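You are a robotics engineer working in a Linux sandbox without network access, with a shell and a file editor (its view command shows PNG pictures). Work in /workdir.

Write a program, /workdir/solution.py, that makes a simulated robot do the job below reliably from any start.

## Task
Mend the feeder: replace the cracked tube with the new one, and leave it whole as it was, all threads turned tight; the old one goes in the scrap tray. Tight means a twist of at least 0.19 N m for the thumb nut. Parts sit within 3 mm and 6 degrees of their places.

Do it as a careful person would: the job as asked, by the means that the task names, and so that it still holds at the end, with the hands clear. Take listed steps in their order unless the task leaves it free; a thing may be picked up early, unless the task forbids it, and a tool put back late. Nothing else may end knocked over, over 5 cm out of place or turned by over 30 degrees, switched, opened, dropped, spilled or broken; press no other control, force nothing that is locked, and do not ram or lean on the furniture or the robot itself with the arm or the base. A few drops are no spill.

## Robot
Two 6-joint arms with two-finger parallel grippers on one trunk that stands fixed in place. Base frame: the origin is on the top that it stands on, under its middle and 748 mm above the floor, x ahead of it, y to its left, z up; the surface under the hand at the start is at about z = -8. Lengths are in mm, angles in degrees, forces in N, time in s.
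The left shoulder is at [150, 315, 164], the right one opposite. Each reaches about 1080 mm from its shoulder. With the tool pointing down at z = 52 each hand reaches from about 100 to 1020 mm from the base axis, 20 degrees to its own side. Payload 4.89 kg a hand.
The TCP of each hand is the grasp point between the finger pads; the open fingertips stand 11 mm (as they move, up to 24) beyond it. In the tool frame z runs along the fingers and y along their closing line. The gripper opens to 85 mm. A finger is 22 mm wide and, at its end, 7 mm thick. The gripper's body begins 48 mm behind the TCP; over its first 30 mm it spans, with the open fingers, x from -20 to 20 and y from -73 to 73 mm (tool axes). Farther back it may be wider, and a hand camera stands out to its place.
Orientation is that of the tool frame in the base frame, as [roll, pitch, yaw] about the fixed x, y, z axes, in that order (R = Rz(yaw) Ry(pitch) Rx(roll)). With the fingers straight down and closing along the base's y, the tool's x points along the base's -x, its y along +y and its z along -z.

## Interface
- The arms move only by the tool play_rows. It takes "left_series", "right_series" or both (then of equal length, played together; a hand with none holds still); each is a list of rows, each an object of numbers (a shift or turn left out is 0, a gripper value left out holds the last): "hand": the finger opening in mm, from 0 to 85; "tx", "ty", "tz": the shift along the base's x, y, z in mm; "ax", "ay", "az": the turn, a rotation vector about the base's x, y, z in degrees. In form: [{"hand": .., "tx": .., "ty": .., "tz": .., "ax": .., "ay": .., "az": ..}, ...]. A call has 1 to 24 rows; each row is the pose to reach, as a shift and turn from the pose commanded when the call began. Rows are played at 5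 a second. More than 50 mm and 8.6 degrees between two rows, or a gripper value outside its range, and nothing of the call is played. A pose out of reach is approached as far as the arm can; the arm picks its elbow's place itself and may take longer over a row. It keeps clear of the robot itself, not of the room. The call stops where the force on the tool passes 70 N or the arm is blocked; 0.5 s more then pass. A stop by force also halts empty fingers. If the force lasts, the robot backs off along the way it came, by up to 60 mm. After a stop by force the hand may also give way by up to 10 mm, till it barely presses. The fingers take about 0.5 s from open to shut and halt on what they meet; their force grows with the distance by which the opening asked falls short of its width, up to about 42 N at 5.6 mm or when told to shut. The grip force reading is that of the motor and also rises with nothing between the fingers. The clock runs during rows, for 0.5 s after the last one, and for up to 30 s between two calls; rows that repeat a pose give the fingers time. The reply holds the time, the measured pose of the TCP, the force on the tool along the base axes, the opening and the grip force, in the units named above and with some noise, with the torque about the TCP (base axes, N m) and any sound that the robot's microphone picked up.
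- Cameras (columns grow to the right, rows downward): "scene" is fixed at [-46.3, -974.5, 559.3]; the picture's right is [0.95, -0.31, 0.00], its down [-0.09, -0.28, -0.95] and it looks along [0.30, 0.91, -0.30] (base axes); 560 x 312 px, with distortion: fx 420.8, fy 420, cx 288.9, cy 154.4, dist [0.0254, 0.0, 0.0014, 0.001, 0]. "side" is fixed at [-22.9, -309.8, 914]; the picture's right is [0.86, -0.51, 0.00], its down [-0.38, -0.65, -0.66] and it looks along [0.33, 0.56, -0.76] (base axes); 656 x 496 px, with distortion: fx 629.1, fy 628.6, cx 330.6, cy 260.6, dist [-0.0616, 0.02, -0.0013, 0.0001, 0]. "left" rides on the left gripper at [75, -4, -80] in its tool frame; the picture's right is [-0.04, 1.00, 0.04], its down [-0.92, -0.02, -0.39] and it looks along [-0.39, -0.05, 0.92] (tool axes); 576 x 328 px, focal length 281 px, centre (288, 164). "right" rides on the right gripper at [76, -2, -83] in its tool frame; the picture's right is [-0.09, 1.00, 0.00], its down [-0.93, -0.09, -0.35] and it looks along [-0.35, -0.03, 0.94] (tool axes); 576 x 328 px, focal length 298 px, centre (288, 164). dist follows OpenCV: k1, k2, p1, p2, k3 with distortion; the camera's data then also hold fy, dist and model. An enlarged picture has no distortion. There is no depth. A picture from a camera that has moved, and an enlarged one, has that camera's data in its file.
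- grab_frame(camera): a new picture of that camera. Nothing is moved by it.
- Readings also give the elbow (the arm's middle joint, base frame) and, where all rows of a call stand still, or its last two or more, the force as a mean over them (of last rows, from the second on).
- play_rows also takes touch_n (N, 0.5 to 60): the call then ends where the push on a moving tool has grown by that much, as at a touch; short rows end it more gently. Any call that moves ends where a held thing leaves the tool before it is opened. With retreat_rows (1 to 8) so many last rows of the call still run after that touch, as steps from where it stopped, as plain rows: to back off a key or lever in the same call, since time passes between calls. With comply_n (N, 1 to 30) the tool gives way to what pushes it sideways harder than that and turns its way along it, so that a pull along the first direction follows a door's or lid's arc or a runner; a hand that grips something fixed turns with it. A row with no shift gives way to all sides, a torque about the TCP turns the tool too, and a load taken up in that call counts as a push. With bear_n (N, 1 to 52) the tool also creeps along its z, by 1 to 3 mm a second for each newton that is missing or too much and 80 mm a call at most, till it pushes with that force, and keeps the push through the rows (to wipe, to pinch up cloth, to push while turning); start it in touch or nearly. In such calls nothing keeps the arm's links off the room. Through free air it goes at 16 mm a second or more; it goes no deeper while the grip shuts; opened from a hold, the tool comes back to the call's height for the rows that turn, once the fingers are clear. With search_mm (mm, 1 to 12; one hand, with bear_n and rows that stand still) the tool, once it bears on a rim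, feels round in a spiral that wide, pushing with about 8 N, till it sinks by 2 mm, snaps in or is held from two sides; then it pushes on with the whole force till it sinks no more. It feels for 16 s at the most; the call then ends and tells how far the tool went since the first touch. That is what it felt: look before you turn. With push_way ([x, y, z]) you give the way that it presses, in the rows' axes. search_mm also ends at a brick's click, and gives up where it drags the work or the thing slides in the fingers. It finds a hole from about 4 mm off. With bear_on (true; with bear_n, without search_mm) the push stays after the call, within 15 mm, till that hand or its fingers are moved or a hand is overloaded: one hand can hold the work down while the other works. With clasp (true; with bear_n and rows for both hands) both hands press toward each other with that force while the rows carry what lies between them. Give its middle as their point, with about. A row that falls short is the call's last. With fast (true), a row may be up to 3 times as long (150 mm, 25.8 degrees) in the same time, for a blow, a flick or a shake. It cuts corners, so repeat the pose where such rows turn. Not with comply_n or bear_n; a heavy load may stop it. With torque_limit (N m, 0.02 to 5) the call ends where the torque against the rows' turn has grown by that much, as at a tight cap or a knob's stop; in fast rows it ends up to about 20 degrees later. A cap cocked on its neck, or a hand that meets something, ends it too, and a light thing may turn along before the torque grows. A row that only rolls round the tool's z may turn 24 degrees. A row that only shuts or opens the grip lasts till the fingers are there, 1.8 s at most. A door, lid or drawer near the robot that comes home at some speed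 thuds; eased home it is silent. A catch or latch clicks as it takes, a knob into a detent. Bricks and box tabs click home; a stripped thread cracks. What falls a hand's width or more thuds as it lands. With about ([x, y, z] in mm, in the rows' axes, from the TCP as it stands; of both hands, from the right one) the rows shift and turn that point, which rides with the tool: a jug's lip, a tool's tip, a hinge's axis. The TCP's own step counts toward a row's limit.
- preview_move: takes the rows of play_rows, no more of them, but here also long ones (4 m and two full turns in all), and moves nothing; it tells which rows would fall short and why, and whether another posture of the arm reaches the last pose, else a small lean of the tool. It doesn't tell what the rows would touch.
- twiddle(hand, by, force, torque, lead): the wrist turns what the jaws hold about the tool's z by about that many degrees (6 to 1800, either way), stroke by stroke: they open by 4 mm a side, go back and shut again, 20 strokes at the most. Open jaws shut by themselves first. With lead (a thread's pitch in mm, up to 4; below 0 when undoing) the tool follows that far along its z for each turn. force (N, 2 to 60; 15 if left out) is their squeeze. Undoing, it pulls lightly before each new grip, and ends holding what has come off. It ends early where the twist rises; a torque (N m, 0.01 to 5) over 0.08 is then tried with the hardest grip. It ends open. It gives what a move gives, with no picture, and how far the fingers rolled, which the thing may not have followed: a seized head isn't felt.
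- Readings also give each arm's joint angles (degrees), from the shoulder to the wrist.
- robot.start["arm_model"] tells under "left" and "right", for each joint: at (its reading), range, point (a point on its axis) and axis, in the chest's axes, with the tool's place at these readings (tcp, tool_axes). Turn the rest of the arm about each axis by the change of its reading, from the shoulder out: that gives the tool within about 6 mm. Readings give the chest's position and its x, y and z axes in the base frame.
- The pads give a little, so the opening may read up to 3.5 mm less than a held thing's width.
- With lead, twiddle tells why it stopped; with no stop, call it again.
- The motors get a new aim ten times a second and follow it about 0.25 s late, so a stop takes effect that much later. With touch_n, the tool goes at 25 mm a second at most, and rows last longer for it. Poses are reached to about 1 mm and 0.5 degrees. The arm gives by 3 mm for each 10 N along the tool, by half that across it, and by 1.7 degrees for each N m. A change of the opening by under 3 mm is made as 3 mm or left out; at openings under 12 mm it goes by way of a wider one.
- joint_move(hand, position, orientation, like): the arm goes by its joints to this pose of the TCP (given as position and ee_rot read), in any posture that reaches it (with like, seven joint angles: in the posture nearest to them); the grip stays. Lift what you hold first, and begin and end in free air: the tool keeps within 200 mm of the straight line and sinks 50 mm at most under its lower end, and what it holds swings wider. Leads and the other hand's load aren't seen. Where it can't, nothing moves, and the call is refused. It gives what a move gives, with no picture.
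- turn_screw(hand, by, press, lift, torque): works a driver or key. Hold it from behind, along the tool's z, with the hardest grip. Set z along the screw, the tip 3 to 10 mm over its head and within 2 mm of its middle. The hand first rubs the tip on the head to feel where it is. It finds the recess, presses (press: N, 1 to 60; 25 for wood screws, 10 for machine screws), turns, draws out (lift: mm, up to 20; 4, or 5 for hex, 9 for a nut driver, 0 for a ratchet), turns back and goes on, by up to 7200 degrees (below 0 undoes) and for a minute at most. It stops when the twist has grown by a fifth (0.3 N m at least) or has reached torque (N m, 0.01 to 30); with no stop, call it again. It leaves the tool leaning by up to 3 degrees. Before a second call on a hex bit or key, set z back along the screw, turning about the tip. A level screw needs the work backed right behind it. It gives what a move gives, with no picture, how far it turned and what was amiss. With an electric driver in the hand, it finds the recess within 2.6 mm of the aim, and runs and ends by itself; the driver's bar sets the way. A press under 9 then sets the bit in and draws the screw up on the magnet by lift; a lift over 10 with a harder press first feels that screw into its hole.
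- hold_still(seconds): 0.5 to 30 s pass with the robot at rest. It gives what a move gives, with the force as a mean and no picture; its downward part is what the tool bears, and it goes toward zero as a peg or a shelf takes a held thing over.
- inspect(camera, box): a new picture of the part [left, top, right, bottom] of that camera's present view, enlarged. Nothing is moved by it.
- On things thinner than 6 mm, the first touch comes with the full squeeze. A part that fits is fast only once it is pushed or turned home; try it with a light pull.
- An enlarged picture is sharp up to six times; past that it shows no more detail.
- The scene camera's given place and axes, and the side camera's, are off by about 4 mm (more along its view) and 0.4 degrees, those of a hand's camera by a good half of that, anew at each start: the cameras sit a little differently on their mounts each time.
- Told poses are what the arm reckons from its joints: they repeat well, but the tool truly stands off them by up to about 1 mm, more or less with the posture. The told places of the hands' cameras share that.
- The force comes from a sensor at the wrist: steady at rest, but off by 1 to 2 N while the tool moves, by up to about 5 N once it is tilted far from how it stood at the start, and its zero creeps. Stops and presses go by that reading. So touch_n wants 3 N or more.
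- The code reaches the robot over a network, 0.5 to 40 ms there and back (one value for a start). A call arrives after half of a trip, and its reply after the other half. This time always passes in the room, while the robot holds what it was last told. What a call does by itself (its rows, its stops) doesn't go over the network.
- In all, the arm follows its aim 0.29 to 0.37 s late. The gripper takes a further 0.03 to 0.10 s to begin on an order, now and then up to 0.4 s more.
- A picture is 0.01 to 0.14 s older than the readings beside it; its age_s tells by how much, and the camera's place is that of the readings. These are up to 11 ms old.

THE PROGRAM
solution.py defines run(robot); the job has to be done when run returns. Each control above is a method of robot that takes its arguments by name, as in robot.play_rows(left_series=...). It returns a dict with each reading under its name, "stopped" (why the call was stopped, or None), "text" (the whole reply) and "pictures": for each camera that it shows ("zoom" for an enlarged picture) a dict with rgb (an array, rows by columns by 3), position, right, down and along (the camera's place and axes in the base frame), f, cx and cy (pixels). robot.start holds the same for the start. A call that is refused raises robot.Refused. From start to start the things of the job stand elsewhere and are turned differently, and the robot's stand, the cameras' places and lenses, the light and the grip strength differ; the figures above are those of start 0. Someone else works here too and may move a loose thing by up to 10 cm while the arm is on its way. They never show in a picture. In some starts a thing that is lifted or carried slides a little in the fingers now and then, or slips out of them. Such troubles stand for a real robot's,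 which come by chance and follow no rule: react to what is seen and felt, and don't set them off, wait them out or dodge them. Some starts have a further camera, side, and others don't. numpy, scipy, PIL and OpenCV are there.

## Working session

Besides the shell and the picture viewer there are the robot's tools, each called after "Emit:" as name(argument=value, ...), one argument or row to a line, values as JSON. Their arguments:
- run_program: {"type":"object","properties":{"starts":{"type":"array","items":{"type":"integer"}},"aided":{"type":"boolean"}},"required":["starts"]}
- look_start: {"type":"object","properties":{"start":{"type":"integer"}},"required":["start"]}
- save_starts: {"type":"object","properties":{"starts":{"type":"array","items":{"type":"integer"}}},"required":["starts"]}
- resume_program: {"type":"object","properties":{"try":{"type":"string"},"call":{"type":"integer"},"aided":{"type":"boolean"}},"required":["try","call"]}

Start 0 reads:
clock: 0.0
left_position: [368.4, 508.1, 361.6]
left_ee_rot: [-180.0, 0.1, 180.0]
left_contact_force: [-0.1, 0.0, -0.2]
left_moment: [0.0, -0.01, 0.0]
left_finger_gap: 85.3
left_finger_force: 0.2
left_joint angles: [-40.7, -27.5, 0.0, 108.3, 80.9, 90.0, -40.7]
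left_elbow: [-84.0, 287.0, 541.2]
right_position: [386.3, 39.9, 429.9]
right_ee_rot: [-180.0, -0.1, 180.0]
right_contact_force: [0.1, 0.0, 0.0]
right_moment: [0.0, 0.01, 0.01]
right_finger_gap: 85.3
right_finger_force: 0.0
right_joint angles: [40.9, 9.0, 0.0, 68.0, 76.9, 89.9, 40.8]
right_elbow: [105.0, -370.9, 583.9]
chest position: [0.0, -0.0, 164.0]
chest axes: [[1.0, -0.0003, 0.0], [0.0003, 1.0, 0.0], [0.0, 0.0, 1.0]]
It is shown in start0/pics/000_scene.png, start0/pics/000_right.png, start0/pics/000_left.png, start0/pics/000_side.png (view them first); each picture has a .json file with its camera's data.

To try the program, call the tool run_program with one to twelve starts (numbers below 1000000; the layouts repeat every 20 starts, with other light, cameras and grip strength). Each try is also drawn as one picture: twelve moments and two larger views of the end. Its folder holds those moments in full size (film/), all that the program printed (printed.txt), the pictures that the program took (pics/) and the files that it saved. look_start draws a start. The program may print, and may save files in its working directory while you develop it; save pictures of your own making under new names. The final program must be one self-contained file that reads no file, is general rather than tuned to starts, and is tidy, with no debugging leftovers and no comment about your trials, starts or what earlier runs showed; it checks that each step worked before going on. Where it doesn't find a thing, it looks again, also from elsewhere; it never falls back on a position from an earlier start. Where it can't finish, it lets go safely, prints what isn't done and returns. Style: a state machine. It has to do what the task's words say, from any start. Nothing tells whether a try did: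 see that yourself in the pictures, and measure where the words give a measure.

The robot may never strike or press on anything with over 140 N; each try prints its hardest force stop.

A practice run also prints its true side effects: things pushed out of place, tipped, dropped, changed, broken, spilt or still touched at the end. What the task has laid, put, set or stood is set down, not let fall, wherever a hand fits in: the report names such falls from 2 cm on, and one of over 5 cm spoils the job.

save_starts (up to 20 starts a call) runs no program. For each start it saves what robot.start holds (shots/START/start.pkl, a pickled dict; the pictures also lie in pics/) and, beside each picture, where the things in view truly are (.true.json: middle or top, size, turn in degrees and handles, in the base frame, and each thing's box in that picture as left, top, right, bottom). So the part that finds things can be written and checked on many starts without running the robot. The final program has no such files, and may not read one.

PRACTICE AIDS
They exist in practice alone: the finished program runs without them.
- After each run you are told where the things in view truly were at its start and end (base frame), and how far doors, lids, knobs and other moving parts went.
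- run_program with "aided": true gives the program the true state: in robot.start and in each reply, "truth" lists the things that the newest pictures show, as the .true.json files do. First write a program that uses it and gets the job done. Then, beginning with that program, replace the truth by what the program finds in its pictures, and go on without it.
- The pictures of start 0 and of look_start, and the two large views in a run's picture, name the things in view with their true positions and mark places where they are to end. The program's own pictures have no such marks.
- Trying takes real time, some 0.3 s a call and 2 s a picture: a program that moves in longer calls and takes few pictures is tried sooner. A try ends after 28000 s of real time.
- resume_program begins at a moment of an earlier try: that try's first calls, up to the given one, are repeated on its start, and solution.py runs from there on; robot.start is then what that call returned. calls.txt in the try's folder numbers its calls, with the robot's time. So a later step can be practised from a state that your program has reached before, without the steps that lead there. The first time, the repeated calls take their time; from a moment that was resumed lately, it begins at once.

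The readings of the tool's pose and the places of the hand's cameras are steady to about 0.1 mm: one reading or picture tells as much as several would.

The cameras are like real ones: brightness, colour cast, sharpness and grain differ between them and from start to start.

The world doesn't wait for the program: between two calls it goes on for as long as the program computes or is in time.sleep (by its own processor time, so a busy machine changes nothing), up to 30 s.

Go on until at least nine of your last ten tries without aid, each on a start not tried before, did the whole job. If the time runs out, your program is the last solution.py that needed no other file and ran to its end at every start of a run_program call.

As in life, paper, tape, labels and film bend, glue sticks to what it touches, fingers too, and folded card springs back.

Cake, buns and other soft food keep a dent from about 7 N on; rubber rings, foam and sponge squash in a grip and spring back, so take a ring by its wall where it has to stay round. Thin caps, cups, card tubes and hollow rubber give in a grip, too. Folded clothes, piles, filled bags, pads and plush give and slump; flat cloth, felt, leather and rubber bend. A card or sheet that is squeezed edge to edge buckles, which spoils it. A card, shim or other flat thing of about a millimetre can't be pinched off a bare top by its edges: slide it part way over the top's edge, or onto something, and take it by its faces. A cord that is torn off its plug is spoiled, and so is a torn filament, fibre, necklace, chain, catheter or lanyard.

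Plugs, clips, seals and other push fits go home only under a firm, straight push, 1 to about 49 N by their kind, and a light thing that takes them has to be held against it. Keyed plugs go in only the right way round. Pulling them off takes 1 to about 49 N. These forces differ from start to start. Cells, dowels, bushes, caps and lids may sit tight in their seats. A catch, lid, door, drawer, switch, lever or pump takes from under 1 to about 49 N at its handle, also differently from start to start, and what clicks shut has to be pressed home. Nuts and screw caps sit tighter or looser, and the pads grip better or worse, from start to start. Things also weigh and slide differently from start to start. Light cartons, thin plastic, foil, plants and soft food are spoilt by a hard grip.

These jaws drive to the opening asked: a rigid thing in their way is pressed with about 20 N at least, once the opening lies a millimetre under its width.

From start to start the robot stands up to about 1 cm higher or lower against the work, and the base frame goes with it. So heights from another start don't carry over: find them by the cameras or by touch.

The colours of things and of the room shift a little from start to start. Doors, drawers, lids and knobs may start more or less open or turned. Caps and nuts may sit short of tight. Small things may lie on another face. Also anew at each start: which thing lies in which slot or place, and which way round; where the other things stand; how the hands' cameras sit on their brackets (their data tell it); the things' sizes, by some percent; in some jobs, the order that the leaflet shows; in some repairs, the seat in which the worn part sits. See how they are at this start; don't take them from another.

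```bash
cd /workdir; ls -laR . | head -50; for f in start0/pics/*.json; do echo $f; cat $f; echo; done; nproc; free -g; python3 -c "import cv2, scipy, numpy; print(cv2.__version__, scipy.__version__, numpy.__version__)"; pip list 2>/dev/null
```

```text
.:
total 16
drwxr-xr-x  4 agent agent 4096 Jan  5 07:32 .
drwxr-xr-x 22 root  root  4096 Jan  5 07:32 ..
drwxr-xr-x  2 agent agent 4096 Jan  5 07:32 pics
drwxr-xr-x  3 agent agent 4096 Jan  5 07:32 start0

./pics:
total 8
drwxr-xr-x 2 agent agent 4096 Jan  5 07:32 .
drwxr-xr-x 4 agent agent 4096 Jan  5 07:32 ..

./start0:
total 12
drwxr-xr-x 3 agent agent 4096 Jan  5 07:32 .
drwxr-xr-x 4 agent agent 4096 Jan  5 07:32 ..
drwxr-xr-x 2 agent agent 4096 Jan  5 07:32 pics

./start0/pics:
total 1220
drwxr-xr-x 2 agent agent   4096 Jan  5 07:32 .
drwxr-xr-x 3 agent agent   4096 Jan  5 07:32 ..
-rw-r--r-- 1 agent agent    197 Jan  1  1970 000_left.json
-rw-r--r-- 1 agent agent 257313 Jan  1  1970 000_left.png
-rw-r--r-- 1 agent agent    194 Jan  1  1970 000_right.json
-rw-r--r-- 1 agent agent 232350 Jan  1  1970 000_right.png
-rw-r--r-- 1 agent agent    269 Jan  1  1970 000_scene.json
-rw-r--r-- 1 agent agent 243207 Jan  1  1970 000_scene.png
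-rw-r--r-- 1 agent agent    273 Jan  1  1970 000_side.json
-rw-r--r-- 1 agent agent 486766 Jan  1  1970 000_side.png
start0/pics/000_left.json
{"position": [293.4, 505.8, 441.1], "right": [0.0424, 0.9984, -0.0371], "down": [0.9174, -0.0242, 0.3974], "along": [0.3959, -0.0509, -0.9169], "f": 281.0, "cx": 288.0, "cy": 164.0, "age_s": 0.044}
start0/pics/000_right.json
{"position": [310.2, 39.2, 513.4], "right": [0.0934, 0.9957, 0.0014], "down": [0.9318, -0.0878, 0.3523], "along": [0.3508, -0.0316, -0.9359], "f": 298.1, "cx": 288.0, "cy": 164.0, "age_s": 0.02}
start0/pics/000_scene.json
{"position": [-46.3, -974.5, 559.3], "right": [0.9499, -0.3127, 0.0], "down": [-0.0929, -0.2823, -0.9548], "along": [0.2985, 0.9069, -0.2972], "f": 420.8, "cx": 288.9, "cy": 154.4, "fy": 420.0, "dist": [0.0254, 0.0, 0.0014, 0.001, 0], "model": "radial", "age_s": 0.029}
start0/pics/000_side.json
{"position": [-22.9, -309.8, 914.0], "right": [0.8615, -0.5077, 0.0], "down": [-0.3836, -0.6509, -0.6551], "along": [0.3326, 0.5644, -0.7555], "f": 629.1, "cx": 330.6, "cy": 260.6, "fy": 628.6, "dist": [-0.0616, 0.02, -0.0013, 0.0001, 0], "model": "radial", "age_s": 0.026}
2
               total        used        free      shared  buff/cache   available
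Mem:               3           0           3           0           0           3
Swap:              0           0           0
4.12.0 1.16.1 2.3.5
```

View /workdir/start0/pics/000_scene.png

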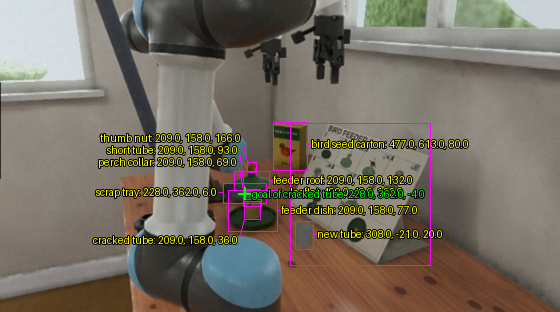

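View /workdir/start0/pics/000_right.png

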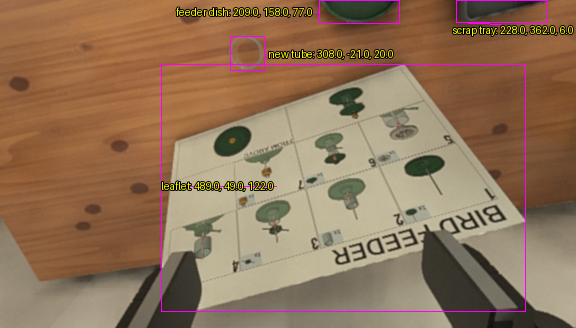

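View /workdir/start0/pics/000_left.png

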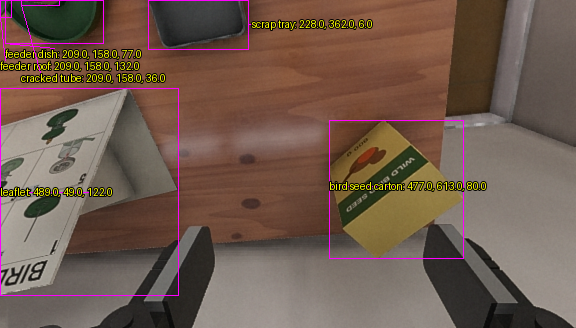

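View /workdir/start0/pics/000_side.png

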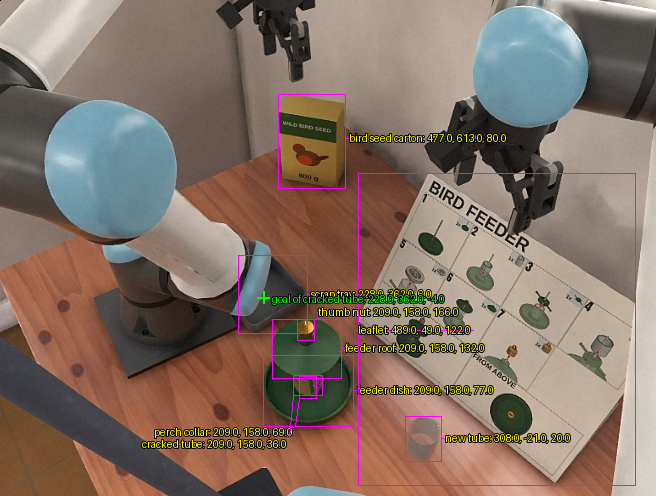

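Emit:
save_starts(
  starts=[0,1,2,3,4,5,6,7,8,9,10,11,12,13,14,15,16,17,18,19],
)

```text
shots/0: start.pkl, pics/000_scene.true.json, pics/000_right.true.json, pics/000_left.true.json, pics/000_side.true.json
shots/1: start.pkl, pics/000_scene.true.json, pics/000_right.true.json, pics/000_left.true.json, pics/000_side.true.json
shots/2: start.pkl, pics/000_scene.true.json, pics/000_right.true.json, pics/000_left.true.json, pics/000_side.true.json
shots/3: start.pkl, pics/000_scene.true.json, pics/000_right.true.json, pics/000_left.true.json, pics/000_side.true.json
shots/4: start.pkl, pics/000_scene.true.json, pics/000_right.true.json, pics/000_left.true.json, pics/000_side.true.json
shots/5: start.pkl, pics/000_scene.true.json, pics/000_right.true.json, pics/000_left.true.json, pics/000_side.true.json
shots/6: start.pkl, pics/000_scene.true.json, pics/000_right.true.json, pics/000_left.true.json, pics/000_side.true.json
shots/7: start.pkl, pics/000_scene.true.json, pics/000_right.true.json, pics/000_left.true.json, pics/000_side.true.json
shots/8: start.pkl, pics/000_scene.true.json, pics/000_right.true.json, pics/000_left.true.json, pics/000_side.true.json
shots/9: start.pkl, pics/000_scene.true.json, pics/000_right.true.json, pics/000_left.true.json, pics/000_side.true.json
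shots/10: start.pkl, pics/000_scene.true.json, pics/000_right.true.json, pics/000_left.true.json, pics/000_side.true.json
shots/11: start.pkl, pics/000_scene.true.json, pics/000_right.true.json, pics/000_left.true.json, pics/000_side.true.json
shots/12: start.pkl, pics/000_scene.true.json, pics/000_right.true.json, pics/000_left.true.json, pics/000_side.true.json
shots/13: start.pkl, pics/000_scene.true.json, pics/000_right.true.json, pics/000_left.true.json, pics/000_side.true.json
shots/14: start.pkl, pics/000_scene.true.json, pics/000_right.true.json, pics/000_left.true.json, pics/000_side.true.json
shots/15: start.pkl, pics/000_scene.true.json, pics/000_right.true.json, pics/000_left.true.json, pics/000_side.true.json
shots/16: start.pkl, pics/000_scene.true.json, pics/000_right.true.json, pics/000_left.true.json, pics/000_side.true.json
shots/17: start.pkl, pics/000_scene.true.json, pics/000_right.true.json, pics/000_left.true.json, pics/000_side.true.json
shots/18: start.pkl, pics/000_scene.true.json, pics/000_right.true.json, pics/000_left.true.json, pics/000_side.true.json
shots/19: start.pkl, pics/000_scene.true.json, pics/000_right.true.json, pics/000_left.true.json, pics/000_side.true.json
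```

```bash
cd /workdir; ls -R shots/0; cat shots/0/pics/000_side.true.json; echo; python3 -c "
import pickle
d=pickle.load(open('shots/0/start.pkl','rb'))
for k,v in d.items():
    if k=='pictures':
        for c,p in v.items(): print(c,{a:(b if a!='rgb' else b.shape) for a,b in p.items()})
    else: print(k,v)
"
```

```text
shots/0:
pics
start.pkl

shots/0/pics:
000_left.json
000_left.png
000_left.true.json
000_right.json
000_right.png
000_right.true.json
000_scene.json
000_scene.png
000_scene.true.json
000_side.json
000_side.png
000_side.true.json
{"time_s": 0.0, "things": [{"name": "feeder dish", "centre": [209.0, 158.0, 77.0], "size": [145.0, 142.0, 171.0], "yaw": -110.0, "tilt": 0, "foot_top_z": [-8.0, 163.0], "box": [263, 355, 353, 426]}, {"name": "new tube", "centre": [308.0, -21.0, 20.0], "size": [48.0, 47.0, 56.0], "yaw": 160.0, "tilt": 0, "foot_top_z": [-8.0, 48.0], "box": [405, 416, 441, 461]}, {"name": "perch collar", "centre": [209.0, 158.0, 69.0], "size": [119.0, 52.0, 21.0], "yaw": -110.0, "tilt": 0, "foot_top_z": [59.0, 79.0], "box": [299, 376, 316, 398]}, {"name": "short tube", "centre": [209.0, 158.0, 93.0], "size": [48.0, 47.0, 39.0], "yaw": -110.0, "tilt": 0, "foot_top_z": [73.0, 113.0]}, {"name": "feeder roof", "centre": [209.0, 158.0, 132.0], "size": [104.0, 104.0, 39.0], "yaw": -110.0, "tilt": 0, "foot_top_z": [113.0, 152.0], "box": [272, 319, 341, 378]}, {"name": "thumb nut", "centre": [209.0, 158.0, 166.0], "size": [24.0, 24.0, 28.0], "yaw": -110.0, "tilt": 0, "foot_top_z": [152.0, 180.0], "box": [297, 319, 314, 340]}, {"name": "cracked tube", "centre": [209.0, 158.0, 36.0], "size": [48.0, 47.0, 56.0], "yaw": -110.0, "tilt": 0, "foot_top_z": [8.0, 64.0], "box": [293, 375, 322, 395]}, {"name": "scrap tray", "top": [228.0, 362.0, -4.0], "size":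 [108.0, 108.0], "yaw": -82.0}, {"name": "bird seed carton", "centre": [477.0, 613.0, 80.0], "size": [121.0, 64.0, 177.0], "yaw": -46.0, "tilt": 0, "foot_top_z": [-8.0, 168.0], "box": [278, 94, 345, 188]}, {"name": "leaflet", "centre": [489.0, 49.0, 122.0], "size": [413.0, 189.0, 261.0], "yaw": -77.0, "tilt": 0, "foot_top_z": [-8.0, 253.0], "box": [358, 173, 635, 485]}, {"name": "scrap tray", "centre": [228.0, 362.0, 6.0], "size": [121.0, 121.0, 29.0], "yaw": -82.0, "tilt": 0, "foot_top_z": [-8.0, 20.0], "box": [238, 255, 307, 333]}]}
stopped None
text clock: 0.0
left_position: [368.4, 508.1, 361.6]
left_ee_rot: [-180.0, 0.1, 180.0]
left_contact_force: [-0.1, 0.0, -0.2]
left_moment: [0.0, -0.01, 0.0]
left_finger_gap: 85.3
left_finger_force: 0.2
left_joint angles: [-40.7, -27.5, 0.0, 108.3, 80.9, 90.0, -40.7]
left_elbow: [-84.0, 287.0, 541.2]
right_position: [386.3, 39.9, 429.9]
right_ee_rot: [-180.0, -0.1, 180.0]
right_contact_force: [0.1, 0.0, 0.0]
right_moment: [0.0, 0.01, 0.01]
right_finger_gap: 85.3
right_finger_force: 0.0
right_joint angles: [40.9, 9.0, 0.0, 68.0, 76.9, 89.9, 40.8]
right_elbow: [105.0, -370.9, 583.9]
chest position: [0.0, -0.0, 164.0]
chest axes: [[1.0, -0.0003, 0.0], [0.0003, 1.0, 0.0], [0.0, 0.0, 1.0]]
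clock 0.0
left_position [368.4, 508.1, 361.6]
left_ee_rot [-180.0, 0.1, 180.0]
left_contact_force [-0.1, 0.0, -0.2]
left_moment [0.0, -0.01, 0.0]
left_finger_gap 85.3
left_finger_force 0.2
left_joint angles [-40.7, -27.5, 0.0, 108.3, 80.9, 90.0, -40.7]
left_elbow [-84.0, 287.0, 541.2]
right_position [386.3, 39.9, 429.9]
right_ee_rot [-180.0, -0.1, 180.0]
right_contact_force [0.1, 0.0, 0.0]
right_moment [0.0, 0.01, 0.01]
right_finger_gap 85.3
right_finger_force 0.0
right_joint angles [40.9, 9.0, 0.0, 68.0, 76.9, 89.9, 40.8]
right_elbow [105.0, -370.9, 583.9]
chest position [0.0, -0.0, 164.0]
chest axes [[1.0, -0.0003, 0.0], [0.0003, 1.0, 0.0], [0.0, 0.0, 1.0]]
scene {'position': array([ -46.3, -974.5,  559.3]), 'right': array([ 0.9499, -0.3127,  0.    ]), 'down': array([-0.0929, -0.2823, -0.9548]), 'along': array([ 0.2985,  0.9069, -0.2972]), 'f': 420.8, 'cx': 288.9, 'cy': 154.4, 'fy': 420.0, 'dist': array([0.0254, 0.    , 0.0014, 0.001 , 0.    ]), 'model': 'radial', 'age_s': 0.029, 'rgb': (312, 560, 3)}
right {'position': array([310.2,  39.2, 513.4]), 'right': array([0.0934, 0.9957, 0.0014]), 'down': array([ 0.9318, -0.0878,  0.3523]), 'along': array([ 0.3508, -0.0316, -0.9359]), 'f': 298.1, 'cx': 288.0, 'cy': 164.0, 'age_s': 0.02, 'rgb': (328, 576, 3)}
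left {'position': array([293.4, 505.8, 441.1]), 'right': array([ 0.0424,  0.9984, -0.0371]), 'down': array([ 0.9174, -0.0242,  0.3974]), 'along': array([ 0.3959, -0.0509, -0.9169]), 'f': 281.0, 'cx': 288.0, 'cy': 164.0, 'age_s': 0.044, 'rgb': (328, 576, 3)}
side {'position': array([ -22.9, -309.8,  914. ]), 'right': array([ 0.8615, -0.5077,  0.    ]), 'down': array([-0.3836, -0.6509, -0.6551]), 'along': array([ 0.3326,  0.5644, -0.7555]), 'f': 629.1, 'cx': 330.6, 'cy': 260.6, 'fy': 628.6, 'dist': array([-0.0616,  0.02  , -0.0013,  0.0001,  0.    ]), 'model': 'radial', 'age_s': 0.026, 'rgb': (496, 656, 3)}
arm_model {'left': {'at': [-40.69, -27.47, 0.01, 108.31, 80.9, 89.97, -40.68], 'range': [[-170.0, 170.0], [-95.0, 112.0], [0.0, 0.0], [2.0, 164.0], [-66.0, 273.0], [-170.0, 170.0], [-175.0, 175.0]], 'point': [[60.0, 420.0, 0.0], [150.0, 315.4, 0.0], [150.0, 315.4, 0.0], [-84.1, 286.9, 377.1], [209.4, 539.2, 439.5], [292.2, 442.9, 439.5], [368.1, 508.2, 339.6]], 'axis': [[0.0, 0.0, -1.0], [-0.652, 0.7582, 0.0], [0.0, 0.0, 0.0], [-0.652, 0.7582, 0.0], [0.652, -0.7582, 0.0], [0.7582, 0.652, 0.001], [-0.0011, -0.0003, 1.0]], 'slides': [False, False, False, False, False, False, False], 'tcp': [368.3, 508.2, 197.6], 'tool_axes': [[-1.0, -0.0003, -0.0011], [-0.0003, 1.0, 0.0003], [0.0011, 0.0003, -1.0]]}, 'right': {'at': [40.86, 8.97, 0.0, 68.02, 76.91, 89.88, 40.85], 'range': [[-170.0, 170.0], [-95.0, 112.0], [0.0, 0.0], [2.0, 164.0], [-66.0, 273.0], [-170.0, 170.0], [-175.0, 175.0]], 'point': [[60.0, -420.0, 0.0], [-30.3, -315.6, 0.0], [-30.3, -315.6, 0.0], [105.5, -371.4, 419.8], [394.4, -121.5, 508.1], [311.3, -25.5, 508.1], [386.7, 40.1, 408.0]], 'axis': [[0.0, 0.0, 1.0], [-0.6542, 0.7563, 0.0], [0.0, 0.0, 0.0], [-0.6542, 0.7563, 0.0], [0.6542, -0.7563, 0.0], [-0.7563, -0.6542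, 0.0012], [-0.0023, 0.0008, -1.0]], 'slides': [False, False, False, False, False, False, False], 'tcp': [386.3, 40.2, 266.0], 'tool_axes': [[-1.0, -0.0002, 0.0023], [-0.0002, 1.0, 0.0008], [-0.0023, 0.0008, -1.0]]}}
```

```bash
cd /workdir; python3 -c "
import json,glob,pickle
for s in range(20):
    T={}
    for f in glob.glob(f'shots/{s}/pics/*.true.json'):
        d=json.load(open(f))
        L=d if isinstance(d,list) else d.get('things',d)
        for t in L: T[t['name']]=t
    d=pickle.load(open(f'shots/{s}/start.pkl','rb'))
    print('START',s,list(d['pictures']),d['left_position'],d['right_position'],d['chest position'])
    for n in sorted(T): print('   ',n,{k:v for k,v in T[n].items() if k not in('name','box')})
" | head -150
```

```text
START 0 ['scene', 'right', 'left', 'side'] [368.4, 508.1, 361.6] [386.3, 39.9, 429.9] [0.0, -0.0, 164.0]
    bird seed carton {'centre': [477.0, 613.0, 80.0], 'size': [121.0, 64.0, 177.0], 'yaw': -46.0, 'tilt': 0, 'foot_top_z': [-8.0, 168.0]}
    cracked tube {'centre': [209.0, 158.0, 36.0], 'size': [48.0, 47.0, 56.0], 'yaw': -110.0, 'tilt': 0, 'foot_top_z': [8.0, 64.0]}
    feeder dish {'centre': [209.0, 158.0, 77.0], 'size': [145.0, 142.0, 171.0], 'yaw': -110.0, 'tilt': 0, 'foot_top_z': [-8.0, 163.0]}
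    feeder roof {'centre': [209.0, 158.0, 132.0], 'size': [104.0, 104.0, 39.0], 'yaw': -110.0, 'tilt': 0, 'foot_top_z': [113.0, 152.0]}
    leaflet {'centre': [489.0, 49.0, 122.0], 'size': [413.0, 189.0, 261.0], 'yaw': -77.0, 'tilt': 0, 'foot_top_z': [-8.0, 253.0]}
    new tube {'centre': [308.0, -21.0, 20.0], 'size': [48.0, 47.0, 56.0], 'yaw': 160.0, 'tilt': 0, 'foot_top_z': [-8.0, 48.0]}
    perch collar {'centre': [209.0, 158.0, 69.0], 'size': [119.0, 52.0, 21.0], 'yaw': -110.0, 'tilt': 0, 'foot_top_z': [59.0, 79.0]}
    scrap tray {'centre': [228.0, 362.0, 6.0], 'size': [121.0, 121.0, 29.0], 'yaw': -82.0, 'tilt': 0, 'foot_top_z': [-8.0, 20.0]}
    short tube {'centre': [209.0, 158.0, 93.0], 'size': [48.0, 47.0, 39.0], 'yaw': -110.0, 'tilt': 0, 'foot_top_z': [73.0, 113.0]}
    thumb nut {'centre': [209.0, 158.0, 166.0], 'size': [24.0, 24.0, 28.0], 'yaw': -110.0, 'tilt': 0, 'foot_top_z': [152.0, 180.0]}
START 1 ['scene', 'right', 'left', 'side'] [444.3, 409.1, 428.8] [386.0, 45.3, 412.4] [-0.1, 0.1, 164.0]
    bird seed carton {'centre': [621.0, 558.0, 87.0], 'size': [123.0, 62.0, 190.0], 'yaw': -30.0, 'tilt': 0, 'foot_top_z': [-8.0, 182.0]}
    cracked tube {'centre': [215.0, 56.0, 36.0], 'size': [48.0, 47.0, 56.0], 'yaw': -78.0, 'tilt': 0, 'foot_top_z': [8.0, 64.0]}
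    feeder dish {'centre': [215.0, 56.0, 77.0], 'size': [146.0, 142.0, 171.0], 'yaw': -78.0, 'tilt': 0, 'foot_top_z': [-8.0, 163.0]}
    feeder roof {'centre': [215.0, 56.0, 132.0], 'size': [105.0, 105.0, 39.0], 'yaw': -78.0, 'tilt': 0, 'foot_top_z': [113.0, 152.0]}
    leaflet {'centre': [554.0, 138.0, 121.0], 'size': [411.0, 189.0, 260.0], 'yaw': -94.0, 'tilt': 0, 'foot_top_z': [-8.0, 251.0]}
    new tube {'centre': [372.0, 28.0, 20.0], 'size': [48.0, 47.0, 56.0], 'yaw': 136.0, 'tilt': 0, 'foot_top_z': [-8.0, 48.0]}
    perch collar {'centre': [215.0, 56.0, 69.0], 'size': [119.0, 52.0, 21.0], 'yaw': -78.0, 'tilt': 0, 'foot_top_z': [59.0, 79.0]}
    scrap tray {'centre': [336.0, 388.0, 5.0], 'size': [127.0, 127.0, 27.0], 'yaw': -113.0, 'tilt': 0, 'foot_top_z': [-8.0, 18.0]}
    short tube {'centre': [215.0, 56.0, 93.0], 'size': [48.0, 47.0, 39.0], 'yaw': -78.0, 'tilt': 0, 'foot_top_z': [74.0, 113.0]}
    thumb nut {'centre': [215.0, 56.0, 166.0], 'size': [24.0, 24.0, 28.0], 'yaw': -78.0, 'tilt': 0, 'foot_top_z': [152.0, 180.0]}
START 2 ['scene', 'right', 'left', 'side'] [471.7, 565.4, 386.9] [384.1, 58.4, 334.9] [0.2, 0.1, 163.9]
    bird seed carton {'centre': [509.0, 544.0, 58.0], 'size': [120.0, 61.0, 189.0], 'yaw': -33.0, 'tilt': 90, 'foot_top_z': [-2.0, 117.0]}
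    cracked tube {'centre': [188.0, 71.0, 42.0], 'size': [48.0, 47.0, 56.0], 'yaw': -66.0, 'tilt': 0, 'foot_top_z': [14.0, 70.0]}
    feeder dish {'centre': [188.0, 71.0, 83.0], 'size': [146.0, 142.0, 171.0], 'yaw': -66.0, 'tilt': 0, 'foot_top_z': [-2.0, 169.0]}
    feeder roof {'centre': [188.0, 71.0, 138.0], 'size': [104.0, 104.0, 39.0], 'yaw': -66.0, 'tilt': 0, 'foot_top_z': [119.0, 158.0]}
    leaflet {'centre': [498.0, -67.0, 130.0], 'size': [417.0, 191.0, 264.0], 'yaw': -85.0, 'tilt': 0, 'foot_top_z': [-2.0, 261.0]}
    new tube {'centre': [95.0, -111.0, 26.0], 'size': [48.0, 47.0, 56.0], 'yaw': -108.0, 'tilt': 0, 'foot_top_z': [-2.0, 54.0]}
    perch collar {'centre': [188.0, 71.0, 75.0], 'size': [119.0, 52.0, 21.0], 'yaw': -66.0, 'tilt': 0, 'foot_top_z': [65.0, 85.0]}
    scrap tray {'centre': [231.0, 313.0, 12.0], 'size': [136.0, 136.0, 28.0], 'yaw': -85.0, 'tilt': 0, 'foot_top_z': [-2.0, 25.0]}
    thumb nut {'centre': [188.0, 71.0, 172.0], 'size': [24.0, 24.0, 28.0], 'yaw': -66.0, 'tilt': 0, 'foot_top_z': [158.0, 186.0]}
START 3 ['scene', 'right', 'left', 'side'] [469.3, 70.3, 410.7] [476.7, -413.8, 415.3] [0.2, -0.0, 163.9]
    bird seed carton {'centre': [637.0, 333.0, 93.0], 'size': [119.0, 58.0, 186.0], 'yaw': -109.0, 'tilt': 0, 'foot_top_z': [0.0, 186.0]}
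    cracked tube {'centre': [350.0, -131.0, 46.0], 'size': [49.0, 47.0, 57.0], 'yaw': -58.0, 'tilt': 0, 'foot_top_z': [17.0, 74.0]}
    feeder dish {'centre': [350.0, -131.0, 87.0], 'size': [148.0, 145.0, 175.0], 'yaw': -58.0, 'tilt': 0, 'foot_top_z': [0.0, 174.0]}
    feeder roof {'centre': [350.0, -131.0, 143.0], 'size': [106.0, 106.0, 40.0], 'yaw': -58.0, 'tilt': 0, 'foot_top_z': [123.0, 163.0]}
    leaflet {'centre': [600.0, -175.0, 139.0], 'size': [440.0, 202.0, 278.0], 'yaw': -100.0, 'tilt': 0, 'foot_top_z': [0.0, 278.0]}
    new tube {'centre': [390.0, -275.0, 28.0], 'size': [49.0, 47.0, 57.0], 'yaw': 86.0, 'tilt': 0, 'foot_top_z': [0.0, 57.0]}
    perch collar {'centre': [350.0, -131.0, 79.0], 'size': [122.0, 53.0, 21.0], 'yaw': -58.0, 'tilt': 0, 'foot_top_z': [68.0, 89.0]}
    scrap tray {'centre': [347.0, 152.0, 13.0], 'size': [121.0, 121.0, 26.0], 'yaw': -83.0, 'tilt': 0, 'foot_top_z': [0.0, 26.0]}
    short tube {'centre': [350.0, -131.0, 103.0], 'size': [49.0, 47.0, 40.0], 'yaw': -58.0, 'tilt': 0, 'foot_top_z': [83.0, 123.0]}
    thumb nut {'centre': [350.0, -131.0, 178.0], 'size': [25.0, 25.0, 29.0], 'yaw': -58.0, 'tilt': 0, 'foot_top_z': [163.0, 192.0]}
START 4 ['scene', 'right', 'left', 'side'] [441.1, 517.5, 392.8] [474.2, -18.2, 411.5] [-0.0, 0.1, 163.8]
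    bird seed carton {'centre': [697.0, 491.0, 86.0], 'size': [124.0, 65.0, 174.0], 'yaw': -85.0, 'tilt': 0, 'foot_top_z': [-1.0, 173.0]}
    cracked tube {'centre': [233.0, 80.0, 48.0], 'size': [52.0, 51.0, 61.0], 'yaw': -97.0, 'tilt': 0, 'foot_top_z': [17.0, 78.0]}
    feeder dish {'centre': [233.0, 80.0, 92.0], 'size': [158.0, 154.0, 186.0], 'yaw': -97.0, 'tilt': 0, 'foot_top_z': [-1.0, 185.0]}
    feeder roof {'centre': [233.0, 80.0, 152.0], 'size': [114.0, 114.0, 43.0], 'yaw': -97.0, 'tilt': 0, 'foot_top_z': [131.0, 173.0]}
    leaflet {'centre': [522.0, -90.0, 131.0], 'size': [418.0, 192.0, 264.0], 'yaw': -94.0, 'tilt': 0, 'foot_top_z': [-1.0, 263.0]}
    new tube {'centre': [269.0, -98.0, 29.0], 'size': [52.0, 51.0, 61.0], 'yaw': -154.0, 'tilt': 0, 'foot_top_z': [-1.0, 60.0]}
    perch collar {'centre': [233.0, 80.0, 83.0], 'size': [130.0, 57.0, 22.0], 'yaw': -97.0, 'tilt': 0, 'foot_top_z': [72.0, 94.0]}
    scrap tray {'top': [362.0, 292.0, 3.0], 'size': [122.0, 122.0], 'yaw': -90.0}
    short tube {'centre': [233.0, 80.0, 110.0], 'size': [52.0, 51.0, 43.0], 'yaw': -97.0, 'tilt': 0, 'foot_top_z': [88.0, 131.0]}
    thumb nut {'centre': [233.0, 80.0, 189.0], 'size': [26.0, 26.0, 30.0], 'yaw': -97.0, 'tilt': 0, 'foot_top_z': [173.0, 204.0]}
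START 5 ['scene', 'right', 'left', 'side'] [470.9, 55.5, 414.8] [467.0, -310.7, 363.4] [-0.0, -0.1, 163.8]
    cracked tube {'centre': [303.0, -107.0, 41.0], 'size': [53.0, 51.0, 62.0], 'yaw': -17.0, 'tilt': 0, 'foot_top_z': [10.0, 71.0]}
    feeder dish {'centre': [303.0, -107.0, 86.0], 'size': [160.0, 156.0, 189.0], 'yaw': -17.0, 'tilt': 0, 'foot_top_z': [-9.0, 180.0]}
    feeder roof {'centre': [303.0, -107.0, 146.0], 'size': [115.0, 115.0, 43.0], 'yaw': -17.0, 'tilt': 0, 'foot_top_z': [125.0, 168.0]}
    leaflet {'centre': [567.0, 29.0, 131.0], 'size': [441.0, 202.0, 279.0], 'yaw': -80.0, 'tilt': 0, 'foot_top_z': [-9.0, 270.0]}
    new tube {'centre': [273.0, -274.0, 22.0], 'size': [53.0, 51.0, 62.0], 'yaw': -50.0, 'tilt': 0, 'foot_top_z': [-9.0, 53.0]}
    perch collar {'centre': [303.0, -107.0, 77.0], 'size': [132.0, 58.0, 23.0], 'yaw': -17.0, 'tilt': 0, 'foot_top_z': [65.0, 88.0]}
    scrap tray {'top': [247.0, 201.0, -5.0], 'size': [117.0, 117.0], 'yaw': -65.0}
    short tube {'centre': [303.0, -107.0, 103.0], 'size': [53.0, 51.0, 43.0], 'yaw': -17.0, 'tilt': 0, 'foot_top_z': [82.0, 125.0]}
    thumb nut {'centre': [303.0, -107.0, 183.0], 'size': [27.0, 27.0, 31.0], 'yaw': -17.0, 'tilt': 0, 'foot_top_z': [168.0, 199.0]}
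START 6 ['scene', 'right', 'left', 'side'] [457.7, 325.6, 457.0] [381.9, -72.8, 451.8] [-0.1, -0.2, 164.0]
    bird seed carton {'centre': [603.0, 427.0, 61.0], 'size': [126.0, 59.0, 171.0], 'yaw': 105.0, 'tilt': 90, 'foot_top_z': [-2.0, 124.0]}
    cracked tube {'centre': [305.0, 54.0, 49.0], 'size': [55.0, 53.0, 64.0], 'yaw': -92.0, 'tilt': 0, 'foot_top_z': [17.0, 81.0]}
    feeder dish {'centre': [305.0, 54.0, 96.0], 'size': [166.0, 162.0, 196.0], 'yaw': -92.0, 'tilt': 0, 'foot_top_z': [-2.0, 194.0]}
    feeder roof {'centre': [305.0, 54.0, 159.0], 'size': [119.0, 119.0, 45.0], 'yaw': -92.0, 'tilt': 0, 'foot_top_z': [137.0, 182.0]}
    leaflet {'centre': [570.0, 53.0, 125.0], 'size': [401.0, 184.0, 253.0], 'yaw': -80.0, 'tilt': 0, 'foot_top_z': [-2.0, 252.0]}
    new tube {'centre': [291.0, -103.0, 30.0], 'size': [55.0, 53.0, 64.0], 'yaw': -154.0, 'tilt': 0, 'foot_top_z': [-2.0, 62.0]}
    perch collar {'centre': [305.0, 54.0, 87.0], 'size': [136.0, 60.0, 23.0], 'yaw': -92.0, 'tilt': 0, 'foot_top_z': [75.0, 98.0]}
    scrap tray {'top': [351.0, 295.0, 2.0], 'size': [114.0, 114.0], 'yaw': -104.0}
    short tube {'centre': [305.0, 54.0, 114.0], 'size': [55.0, 53.0, 45.0], 'yaw': -92.0, 'tilt': 0, 'foot_top_z': [92.0, 137.0]}
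    thumb nut {'centre': [305.0, 54.0, 198.0], 'size': [28.0, 28.0, 32.0], 'yaw': -92.0, 'tilt': 0, 'foot_top_z': [182.0, 214.0]}
START 7 ['scene', 'right', 'left', 'side'] [474.9, 1.9, 434.0] [474.0, -496.2, 385.0] [-0.1, -0.0, 163.8]
    bird seed carton {'centre': [604.0, 234.0, 78.0], 'size': [121.0, 64.0, 167.0], 'yaw': -48.0, 'tilt': 0, 'foot_top_z': [-6.0, 161.0]}
    cracked tube {'centre': [232.0, -166.0, 39.0], 'size': [48.0, 47.0, 57.0], 'yaw': -90.0, 'tilt': 0, 'foot_top_z': [11.0, 68.0]}
    feeder dish {'centre': [232.0, -166.0, 81.0], 'size': [147.0, 143.0, 173.0], 'yaw': -90.0, 'tilt': 0, 'foot_top_z': [-6.0, 167.0]}
    feeder roof {'centre': [232.0, -166.0, 136.0], 'size': [105.0, 105.0, 40.0], 'yaw': -90.0, 'tilt': 0, 'foot_top_z': [116.0, 156.0]}
    leaflet {'centre': [470.0, -133.0, 136.0], 'size': [448.0, 205.0, 283.0], 'yaw': -110.0, 'tilt': 0, 'foot_top_z': [-6.0, 277.0]}
    new tube {'centre': [18.0, -237.0, 22.0], 'size': [48.0, 47.0, 57.0], 'yaw': 74.0, 'tilt': 0, 'foot_top_z': [-6.0, 51.0]}
    perch collar {'centre': [232.0, -166.0, 72.0], 'size': [121.0, 53.0, 21.0], 'yaw': -90.0, 'tilt': 0, 'foot_top_z': [62.0, 83.0]}
    scrap tray {'top': [307.0, 130.0, -2.0], 'size': [109.0, 109.0], 'yaw': -112.0}
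    short tube {'centre': [232.0, -166.0, 97.0], 'size': [48.0, 47.0, 40.0], 'yaw': -90.0, 'tilt': 0, 'foot_top_z': [77.0, 116.0]}
    thumb nut {'centre': [232.0, -166.0, 170.0], 'size': [24.0, 24.0, 28.0], 'yaw': -90.0, 'tilt': 0, 'foot_top_z': [156.0, 184.0]}
START 8 ['scene', 'right', 'left', 'side'] [418.2, 511.8, 348.4] [386.9, 39.4, 431.3] [-0.1, -0.2, 163.9]
    bird seed carton {'centre': [713.0, 507.0, 88.0], 'size': [121.0, 57.0, 185.0], 'yaw': -146.0, 'tilt': 0, 'foot_top_z': [-4.0, 180.0]}
    cracked tube {'centre': [253.0, 155.0, 43.0], 'size': [51.0, 49.0, 59.0], 'yaw': -124.0, 'tilt': 0, 'foot_top_z': [14.0, 73.0]}
    feeder dish {'centre': [253.0, 155.0, 87.0], 'size': [155.0, 151.0, 182.0], 'yaw': -124.0, 'tilt': 0, 'foot_top_z': [-4.0, 178.0]}
    feeder roof {'centre': [253.0, 155.0, 145.0], 'size': [111.0, 111.0, 42.0], 'yaw': -124.0, 'tilt': 0, 'foot_top_z': [124.0, 166.0]}
    leaflet {'centre': [520.0, -46.0, 121.0], 'size': [396.0, 182.0, 250.0], 'yaw': -108.0, 'tilt': 0, 'foot_top_z': [-4.0, 246.0]}
    new tube {'centre': [208.0, -33.0, 25.0], 'size': [51.0, 49.0, 59.0], 'yaw': 84.0, 'tilt': 0, 'foot_top_z': [-4.0, 55.0]}
    perch collar {'centre': [253.0, 155.0, 78.0], 'size': [127.0, 55.0, 22.0], 'yaw': -124.0, 'tilt': 0, 'foot_top_z': [67.0, 89.0]}
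    scrap tray {'centre': [346.0, 361.0, 9.0], 'size': [140.0, 140.0, 27.0], 'yaw': -102.0, 'tilt': 0, 'foot_top_z': [-4.0, 22.0]}
    short tube {'centre': [253.0, 155.0, 104.0], 'size': [51.0, 49.0, 42.0], 'yaw': -124.0, 'tilt': 0, 'foot_top_z': [83.0, 124.0]}
    thumb nut {'centre': [253.0, 155.0, 181.0], 'size': [26.0, 26.0, 30.0], 'yaw': -124.0, 'tilt': 0, 'foot_top_z': [166.0, 196.0]}
START 9 ['scene', 'right', 'left', 'side'] [442.0, 173.4, 428.3] [504.4, -246.0, 355.7] [0.1, -0.0, 164.1]
    cracked tube {'centre': [272.0, -60.0, 38.0], 'size': [47.0, 46.0, 56.0], 'yaw': -102.0, 'tilt': 0, 'foot_top_z': [10.0, 66.0]}
    feeder dish {'centre': [272.0, -60.0, 78.0], 'size': [145.0, 141.0, 170.0], 'yaw': -102.0, 'tilt': 0, 'foot_top_z': [-7.0, 163.0]}
    feeder roof {'centre': [272.0, -60.0, 133.0], 'size': [104.0, 104.0, 39.0], 'yaw': -102.0, 'tilt': 0, 'foot_top_z': [114.0, 152.0]}
    leaflet {'centre': [616.0, -84.0, 134.0], 'size': [445.0, 204.0, 281.0], 'yaw': -80.0, 'tilt': 0, 'foot_top_z': [-7.0, 274.0]}
    new tube {'centre': [192.0, -200.0, 21.0], 'size': [47.0, 46.0, 56.0], 'yaw': 110.0, 'tilt': 0, 'foot_top_z': [-7.0, 49.0]}
    perch collar {'centre': [272.0, -60.0, 70.0], 'size': [119.0, 52.0, 20.0], 'yaw': -102.0, 'tilt': 0, 'foot_top_z': [60.0, 80.0]}
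    scrap tray {'centre': [351.0, 146.0, 8.0], 'size': [121.0, 121.0, 30.0], 'yaw': -81.0, 'tilt': 0, 'foot_top_z': [-7.0, 23.0]}
    short tube {'centre': [272.0, -60.0, 94.0], 'size': [47.0, 46.0, 39.0], 'yaw': -102.0, 'tilt': 0, 'foot_top_z': [75.0, 114.0]}
    thumb nut {'centre': [272.0, -60.0, 166.0], 'size': [24.0, 24.0, 28.0], 'yaw': -102.0, 'tilt': 0, 'foot_top_z': [152.0, 180.0]}
START 10 ['scene', 'right', 'left', 'side'] [499.2, 169.6, 271.5] [513.5, -281.9, 271.9] [-0.1, 0.0, 164.0]
    cracked tube {'centre': [186.0, 264.0, 41.0], 'size': [48.0, 47.0, 56.0], 'yaw': -90.0, 'tilt': 1, 'foot_top_z': [13.0, 70.0]}
    feeder dish {'centre': [185.0, 264.0, 82.0], 'size': [146.0, 142.0, 172.0], 'yaw': -90.0, 'tilt': 0, 'foot_top_z': [-4.0, 168.0]}
    feeder roof {'centre': [186.0, 264.0, 138.0], 'size': [105.0, 105.0, 39.0], 'yaw': -90.0, 'tilt': 1, 'foot_top_z': [117.0, 158.0]}
    leaflet {'centre': [516.0, 112.0, 138.0], 'size': [448.0, 205.0, 283.0], 'yaw': -94.0, 'tilt': 0, 'foot_top_z': [-4.0, 279.0]}
    new tube {'centre': [183.0, 24.0, 24.0], 'size': [48.0, 47.0, 56.0], 'yaw': -73.0, 'tilt': 0, 'foot_top_z': [-4.0, 53.0]}
    perch collar {'centre': [185.0, 264.0, 74.0], 'size': [120.0, 52.0, 21.0], 'yaw': -90.0, 'tilt': 1, 'foot_top_z': [63.0, 85.0]}
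    scrap tray {'top': [265.0, 467.0, 1.0], 'size': [124.0, 124.0], 'yaw': -97.0}
    short tube {'centre': [185.0, 264.0, 98.0], 'size': [48.0, 47.0, 39.0], 'yaw': -90.0, 'tilt': 1, 'foot_top_z': [78.0, 118.0]}
    thumb nut {'centre': [185.0, 264.0, 171.0], 'size': [24.0, 24.0, 28.0], 'yaw': -90.0, 'tilt': 0, 'foot_top_z': [157.0, 185.0]}
START 11 ['scene', 'right', 'left', 'side'] [451.6, 145.5, 443.8] [437.2, -184.3, 431.1] [0.0, -0.0, 164.0]
    cracked tube {'centre': [346.0, -65.0, 45.0], 'size': [51.0, 49.0, 59.0], 'yaw': -143.0, 'tilt': 0, 'foot_top_z': [15.0, 75.0]}
    feeder dish {'centre': [346.0, -65.0, 88.0], 'size': [154.0, 150.0, 182.0], 'yaw': -143.0, 'tilt': 0, 'foot_top_z': [-2.0, 179.0]}
    feeder roof {'centre': [346.0, -65.0, 147.0], 'size': [111.0, 111.0, 42.0], 'yaw': -143.0, 'tilt': 0, 'foot_top_z': [126.0, 167.0]}
    leaflet {'centre': [568.0, 64.0, 137.0], 'size': [441.0, 202.0, 278.0], 'yaw': -73.0, 'tilt': 0, 'foot_top_z': [-2.0, 276.0]}
    new tube {'centre': [246.0, -275.0, 27.0], 'size': [51.0, 49.0, 59.0], 'yaw': -136.0, 'tilt': 0, 'foot_top_z': [-2.0, 57.0]}
    perch collar {'centre': [346.0, -65.0, 80.0], 'size': [127.0, 55.0, 22.0], 'yaw': -143.0, 'tilt': 0, 'foot_top_z': [69.0, 91.0]}
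    scrap tray {'top': [279.0, 198.0, 2.0], 'size': [116.0, 116.0], 'yaw': -72.0}
    short tube {'centre': [346.0, -65.0, 105.0], 'size': [51.0, 49.0, 42.0], 'yaw': -143.0, 'tilt': 0, 'foot_top_z': [84.0, 126.0]}
    thumb nut {'centre': [346.0, -65.0, 182.0], 'size': [26.0, 26.0, 30.0], 'yaw': -143.0, 'tilt': 0, 'foot_top_z': [168.0, 197.0]}
START 12 ['scene', 'right', 'left', 'side'] [600.6, 337.6, 345.3] [526.9, -192.2, 350.3] [-0.0, 0.0, 164.0]
    bird seed carton {'centre': [628.0, 501.0, 82.0], 'size': [123.0, 62.0, 168.0], 'yaw': -92.0, 'tilt': 0, 'foot_top_z': [-2.0, 166.0]}
    cracked tube {'centre': [303.0, -14.0, 43.0], 'size': [49.0, 47.0, 57.0], 'yaw': -81.0, 'tilt': 0, 'foot_top_z': [15.0, 72.0]}
    feeder dish {'centre': [303.0, -14.0, 85.0], 'size': [148.0, 144.0, 174.0], 'yaw': -81.0, 'tilt': 0, 'foot_top_z': [-2.0, 172.0]}
    feeder roof {'centre': [303.0, -14.0, 141.0], 'size': [106.0, 106.0, 40.0], 'yaw': -81.0, 'tilt': 0, 'foot_top_z': [121.0, 161.0]}
    leaflet {'centre': [554.0, 57.0, 138.0], 'size': [444.0, 204.0, 280.0], 'yaw': -94.0, 'tilt': 0, 'foot_top_z': [-2.0, 278.0]}
    new tube {'centre': [280.0, -199.0, 26.0], 'size': [49.0, 47.0, 57.0], 'yaw': 98.0, 'tilt': 0, 'foot_top_z': [-2.0, 55.0]}
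    perch collar {'centre': [303.0, -14.0, 77.0], 'size': [121.0, 53.0, 21.0], 'yaw': -81.0, 'tilt': 0, 'foot_top_z': [66.0, 87.0]}
    scrap tray {'top': [273.0, 330.0, 2.0], 'size': [124.0, 124.0], 'yaw': -82.0}
    short tube {'centre': [303.0, -14.0, 101.0], 'size': [49.0, 47.0, 40.0], 'yaw': -81.0, 'tilt': 0, 'foot_top_z': [81.0, 121.0]}
    thumb nut {'centre': [303.0, -14.0, 175.0], 'size': [25.0, 25.0, 28.0], 'yaw': -81.0, 'tilt': 0, 'foot_top_z': [161.0, 189.0]}
START 13 ['scene', 'right', 'left', 'side'] [451.3, 602.3, 412.1] [474.8, -2.9, 393.1] [0.1, 0.0, 164.2]
    bird seed carton {'centre': [625.0, 542.0, 89.0], 'size': [123.0, 61.0, 188.0], 'yaw': -57.0, 'tilt': 0, 'foot_top_z': [-6.0, 183.0]}
    cracked tube {'centre': [225.0, 90.0, 39.0], 'size': [48.0, 46.0, 56.0], 'yaw': -82.0, 'tilt': 0, 'foot_top_z': [11.0, 67.0]}
    feeder dish {'centre': [225.0, 90.0, 80.0], 'size': [145.0, 141.0, 171.0], 'yaw': -82.0, 'tilt': 0, 'foot_top_z': [-6.0, 165.0]}
    feeder roof {'centre': [225.0, 90.0, 135.0], 'size': [104.0, 104.0, 39.0], 'yaw': -82.0, 'tilt': 0, 'foot_top_z': [115.0, 154.0]}
    leaflet {'centre': [578.0, 54.0, 127.0], 'size': [419.0, 192.0, 264.0], 'yaw': -90.0, 'tilt': 0, 'foot_top_z': [-6.0, 259.0]}
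    new tube {'centre': [372.0, 34.0, 22.0], 'size': [48.0, 46.0, 56.0], 'yaw': 40.0, 'tilt': 0, 'foot_top_z': [-6.0, 50.0]}
    perch collar {'centre': [225.0, 90.0, 72.0], 'size': [119.0, 52.0, 20.0], 'yaw': -82.0, 'tilt': 0, 'foot_top_z': [61.0, 82.0]}
    scrap tray {'top': [341.0, 359.0, -2.0], 'size': [114.0, 114.0], 'yaw': -114.0}
    short tube {'centre': [225.0, 90.0, 96.0], 'size': [48.0, 46.0, 39.0], 'yaw': -82.0, 'tilt': 0, 'foot_top_z': [76.0, 115.0]}
    thumb nut {'centre': [225.0, 90.0, 168.0], 'size': [24.0, 24.0, 28.0], 'yaw': -82.0, 'tilt': 0, 'foot_top_z': [154.0, 182.0]}
START 14 ['scene', 'right', 'left', 'side'] [607.1, 529.2, 365.4] [560.6, -6.6, 355.5] [-0.1, 0.1, 164.0]Exception ignored on flushing sys.stdout:
BrokenPipeError: [Errno 32] Broken pipe
```

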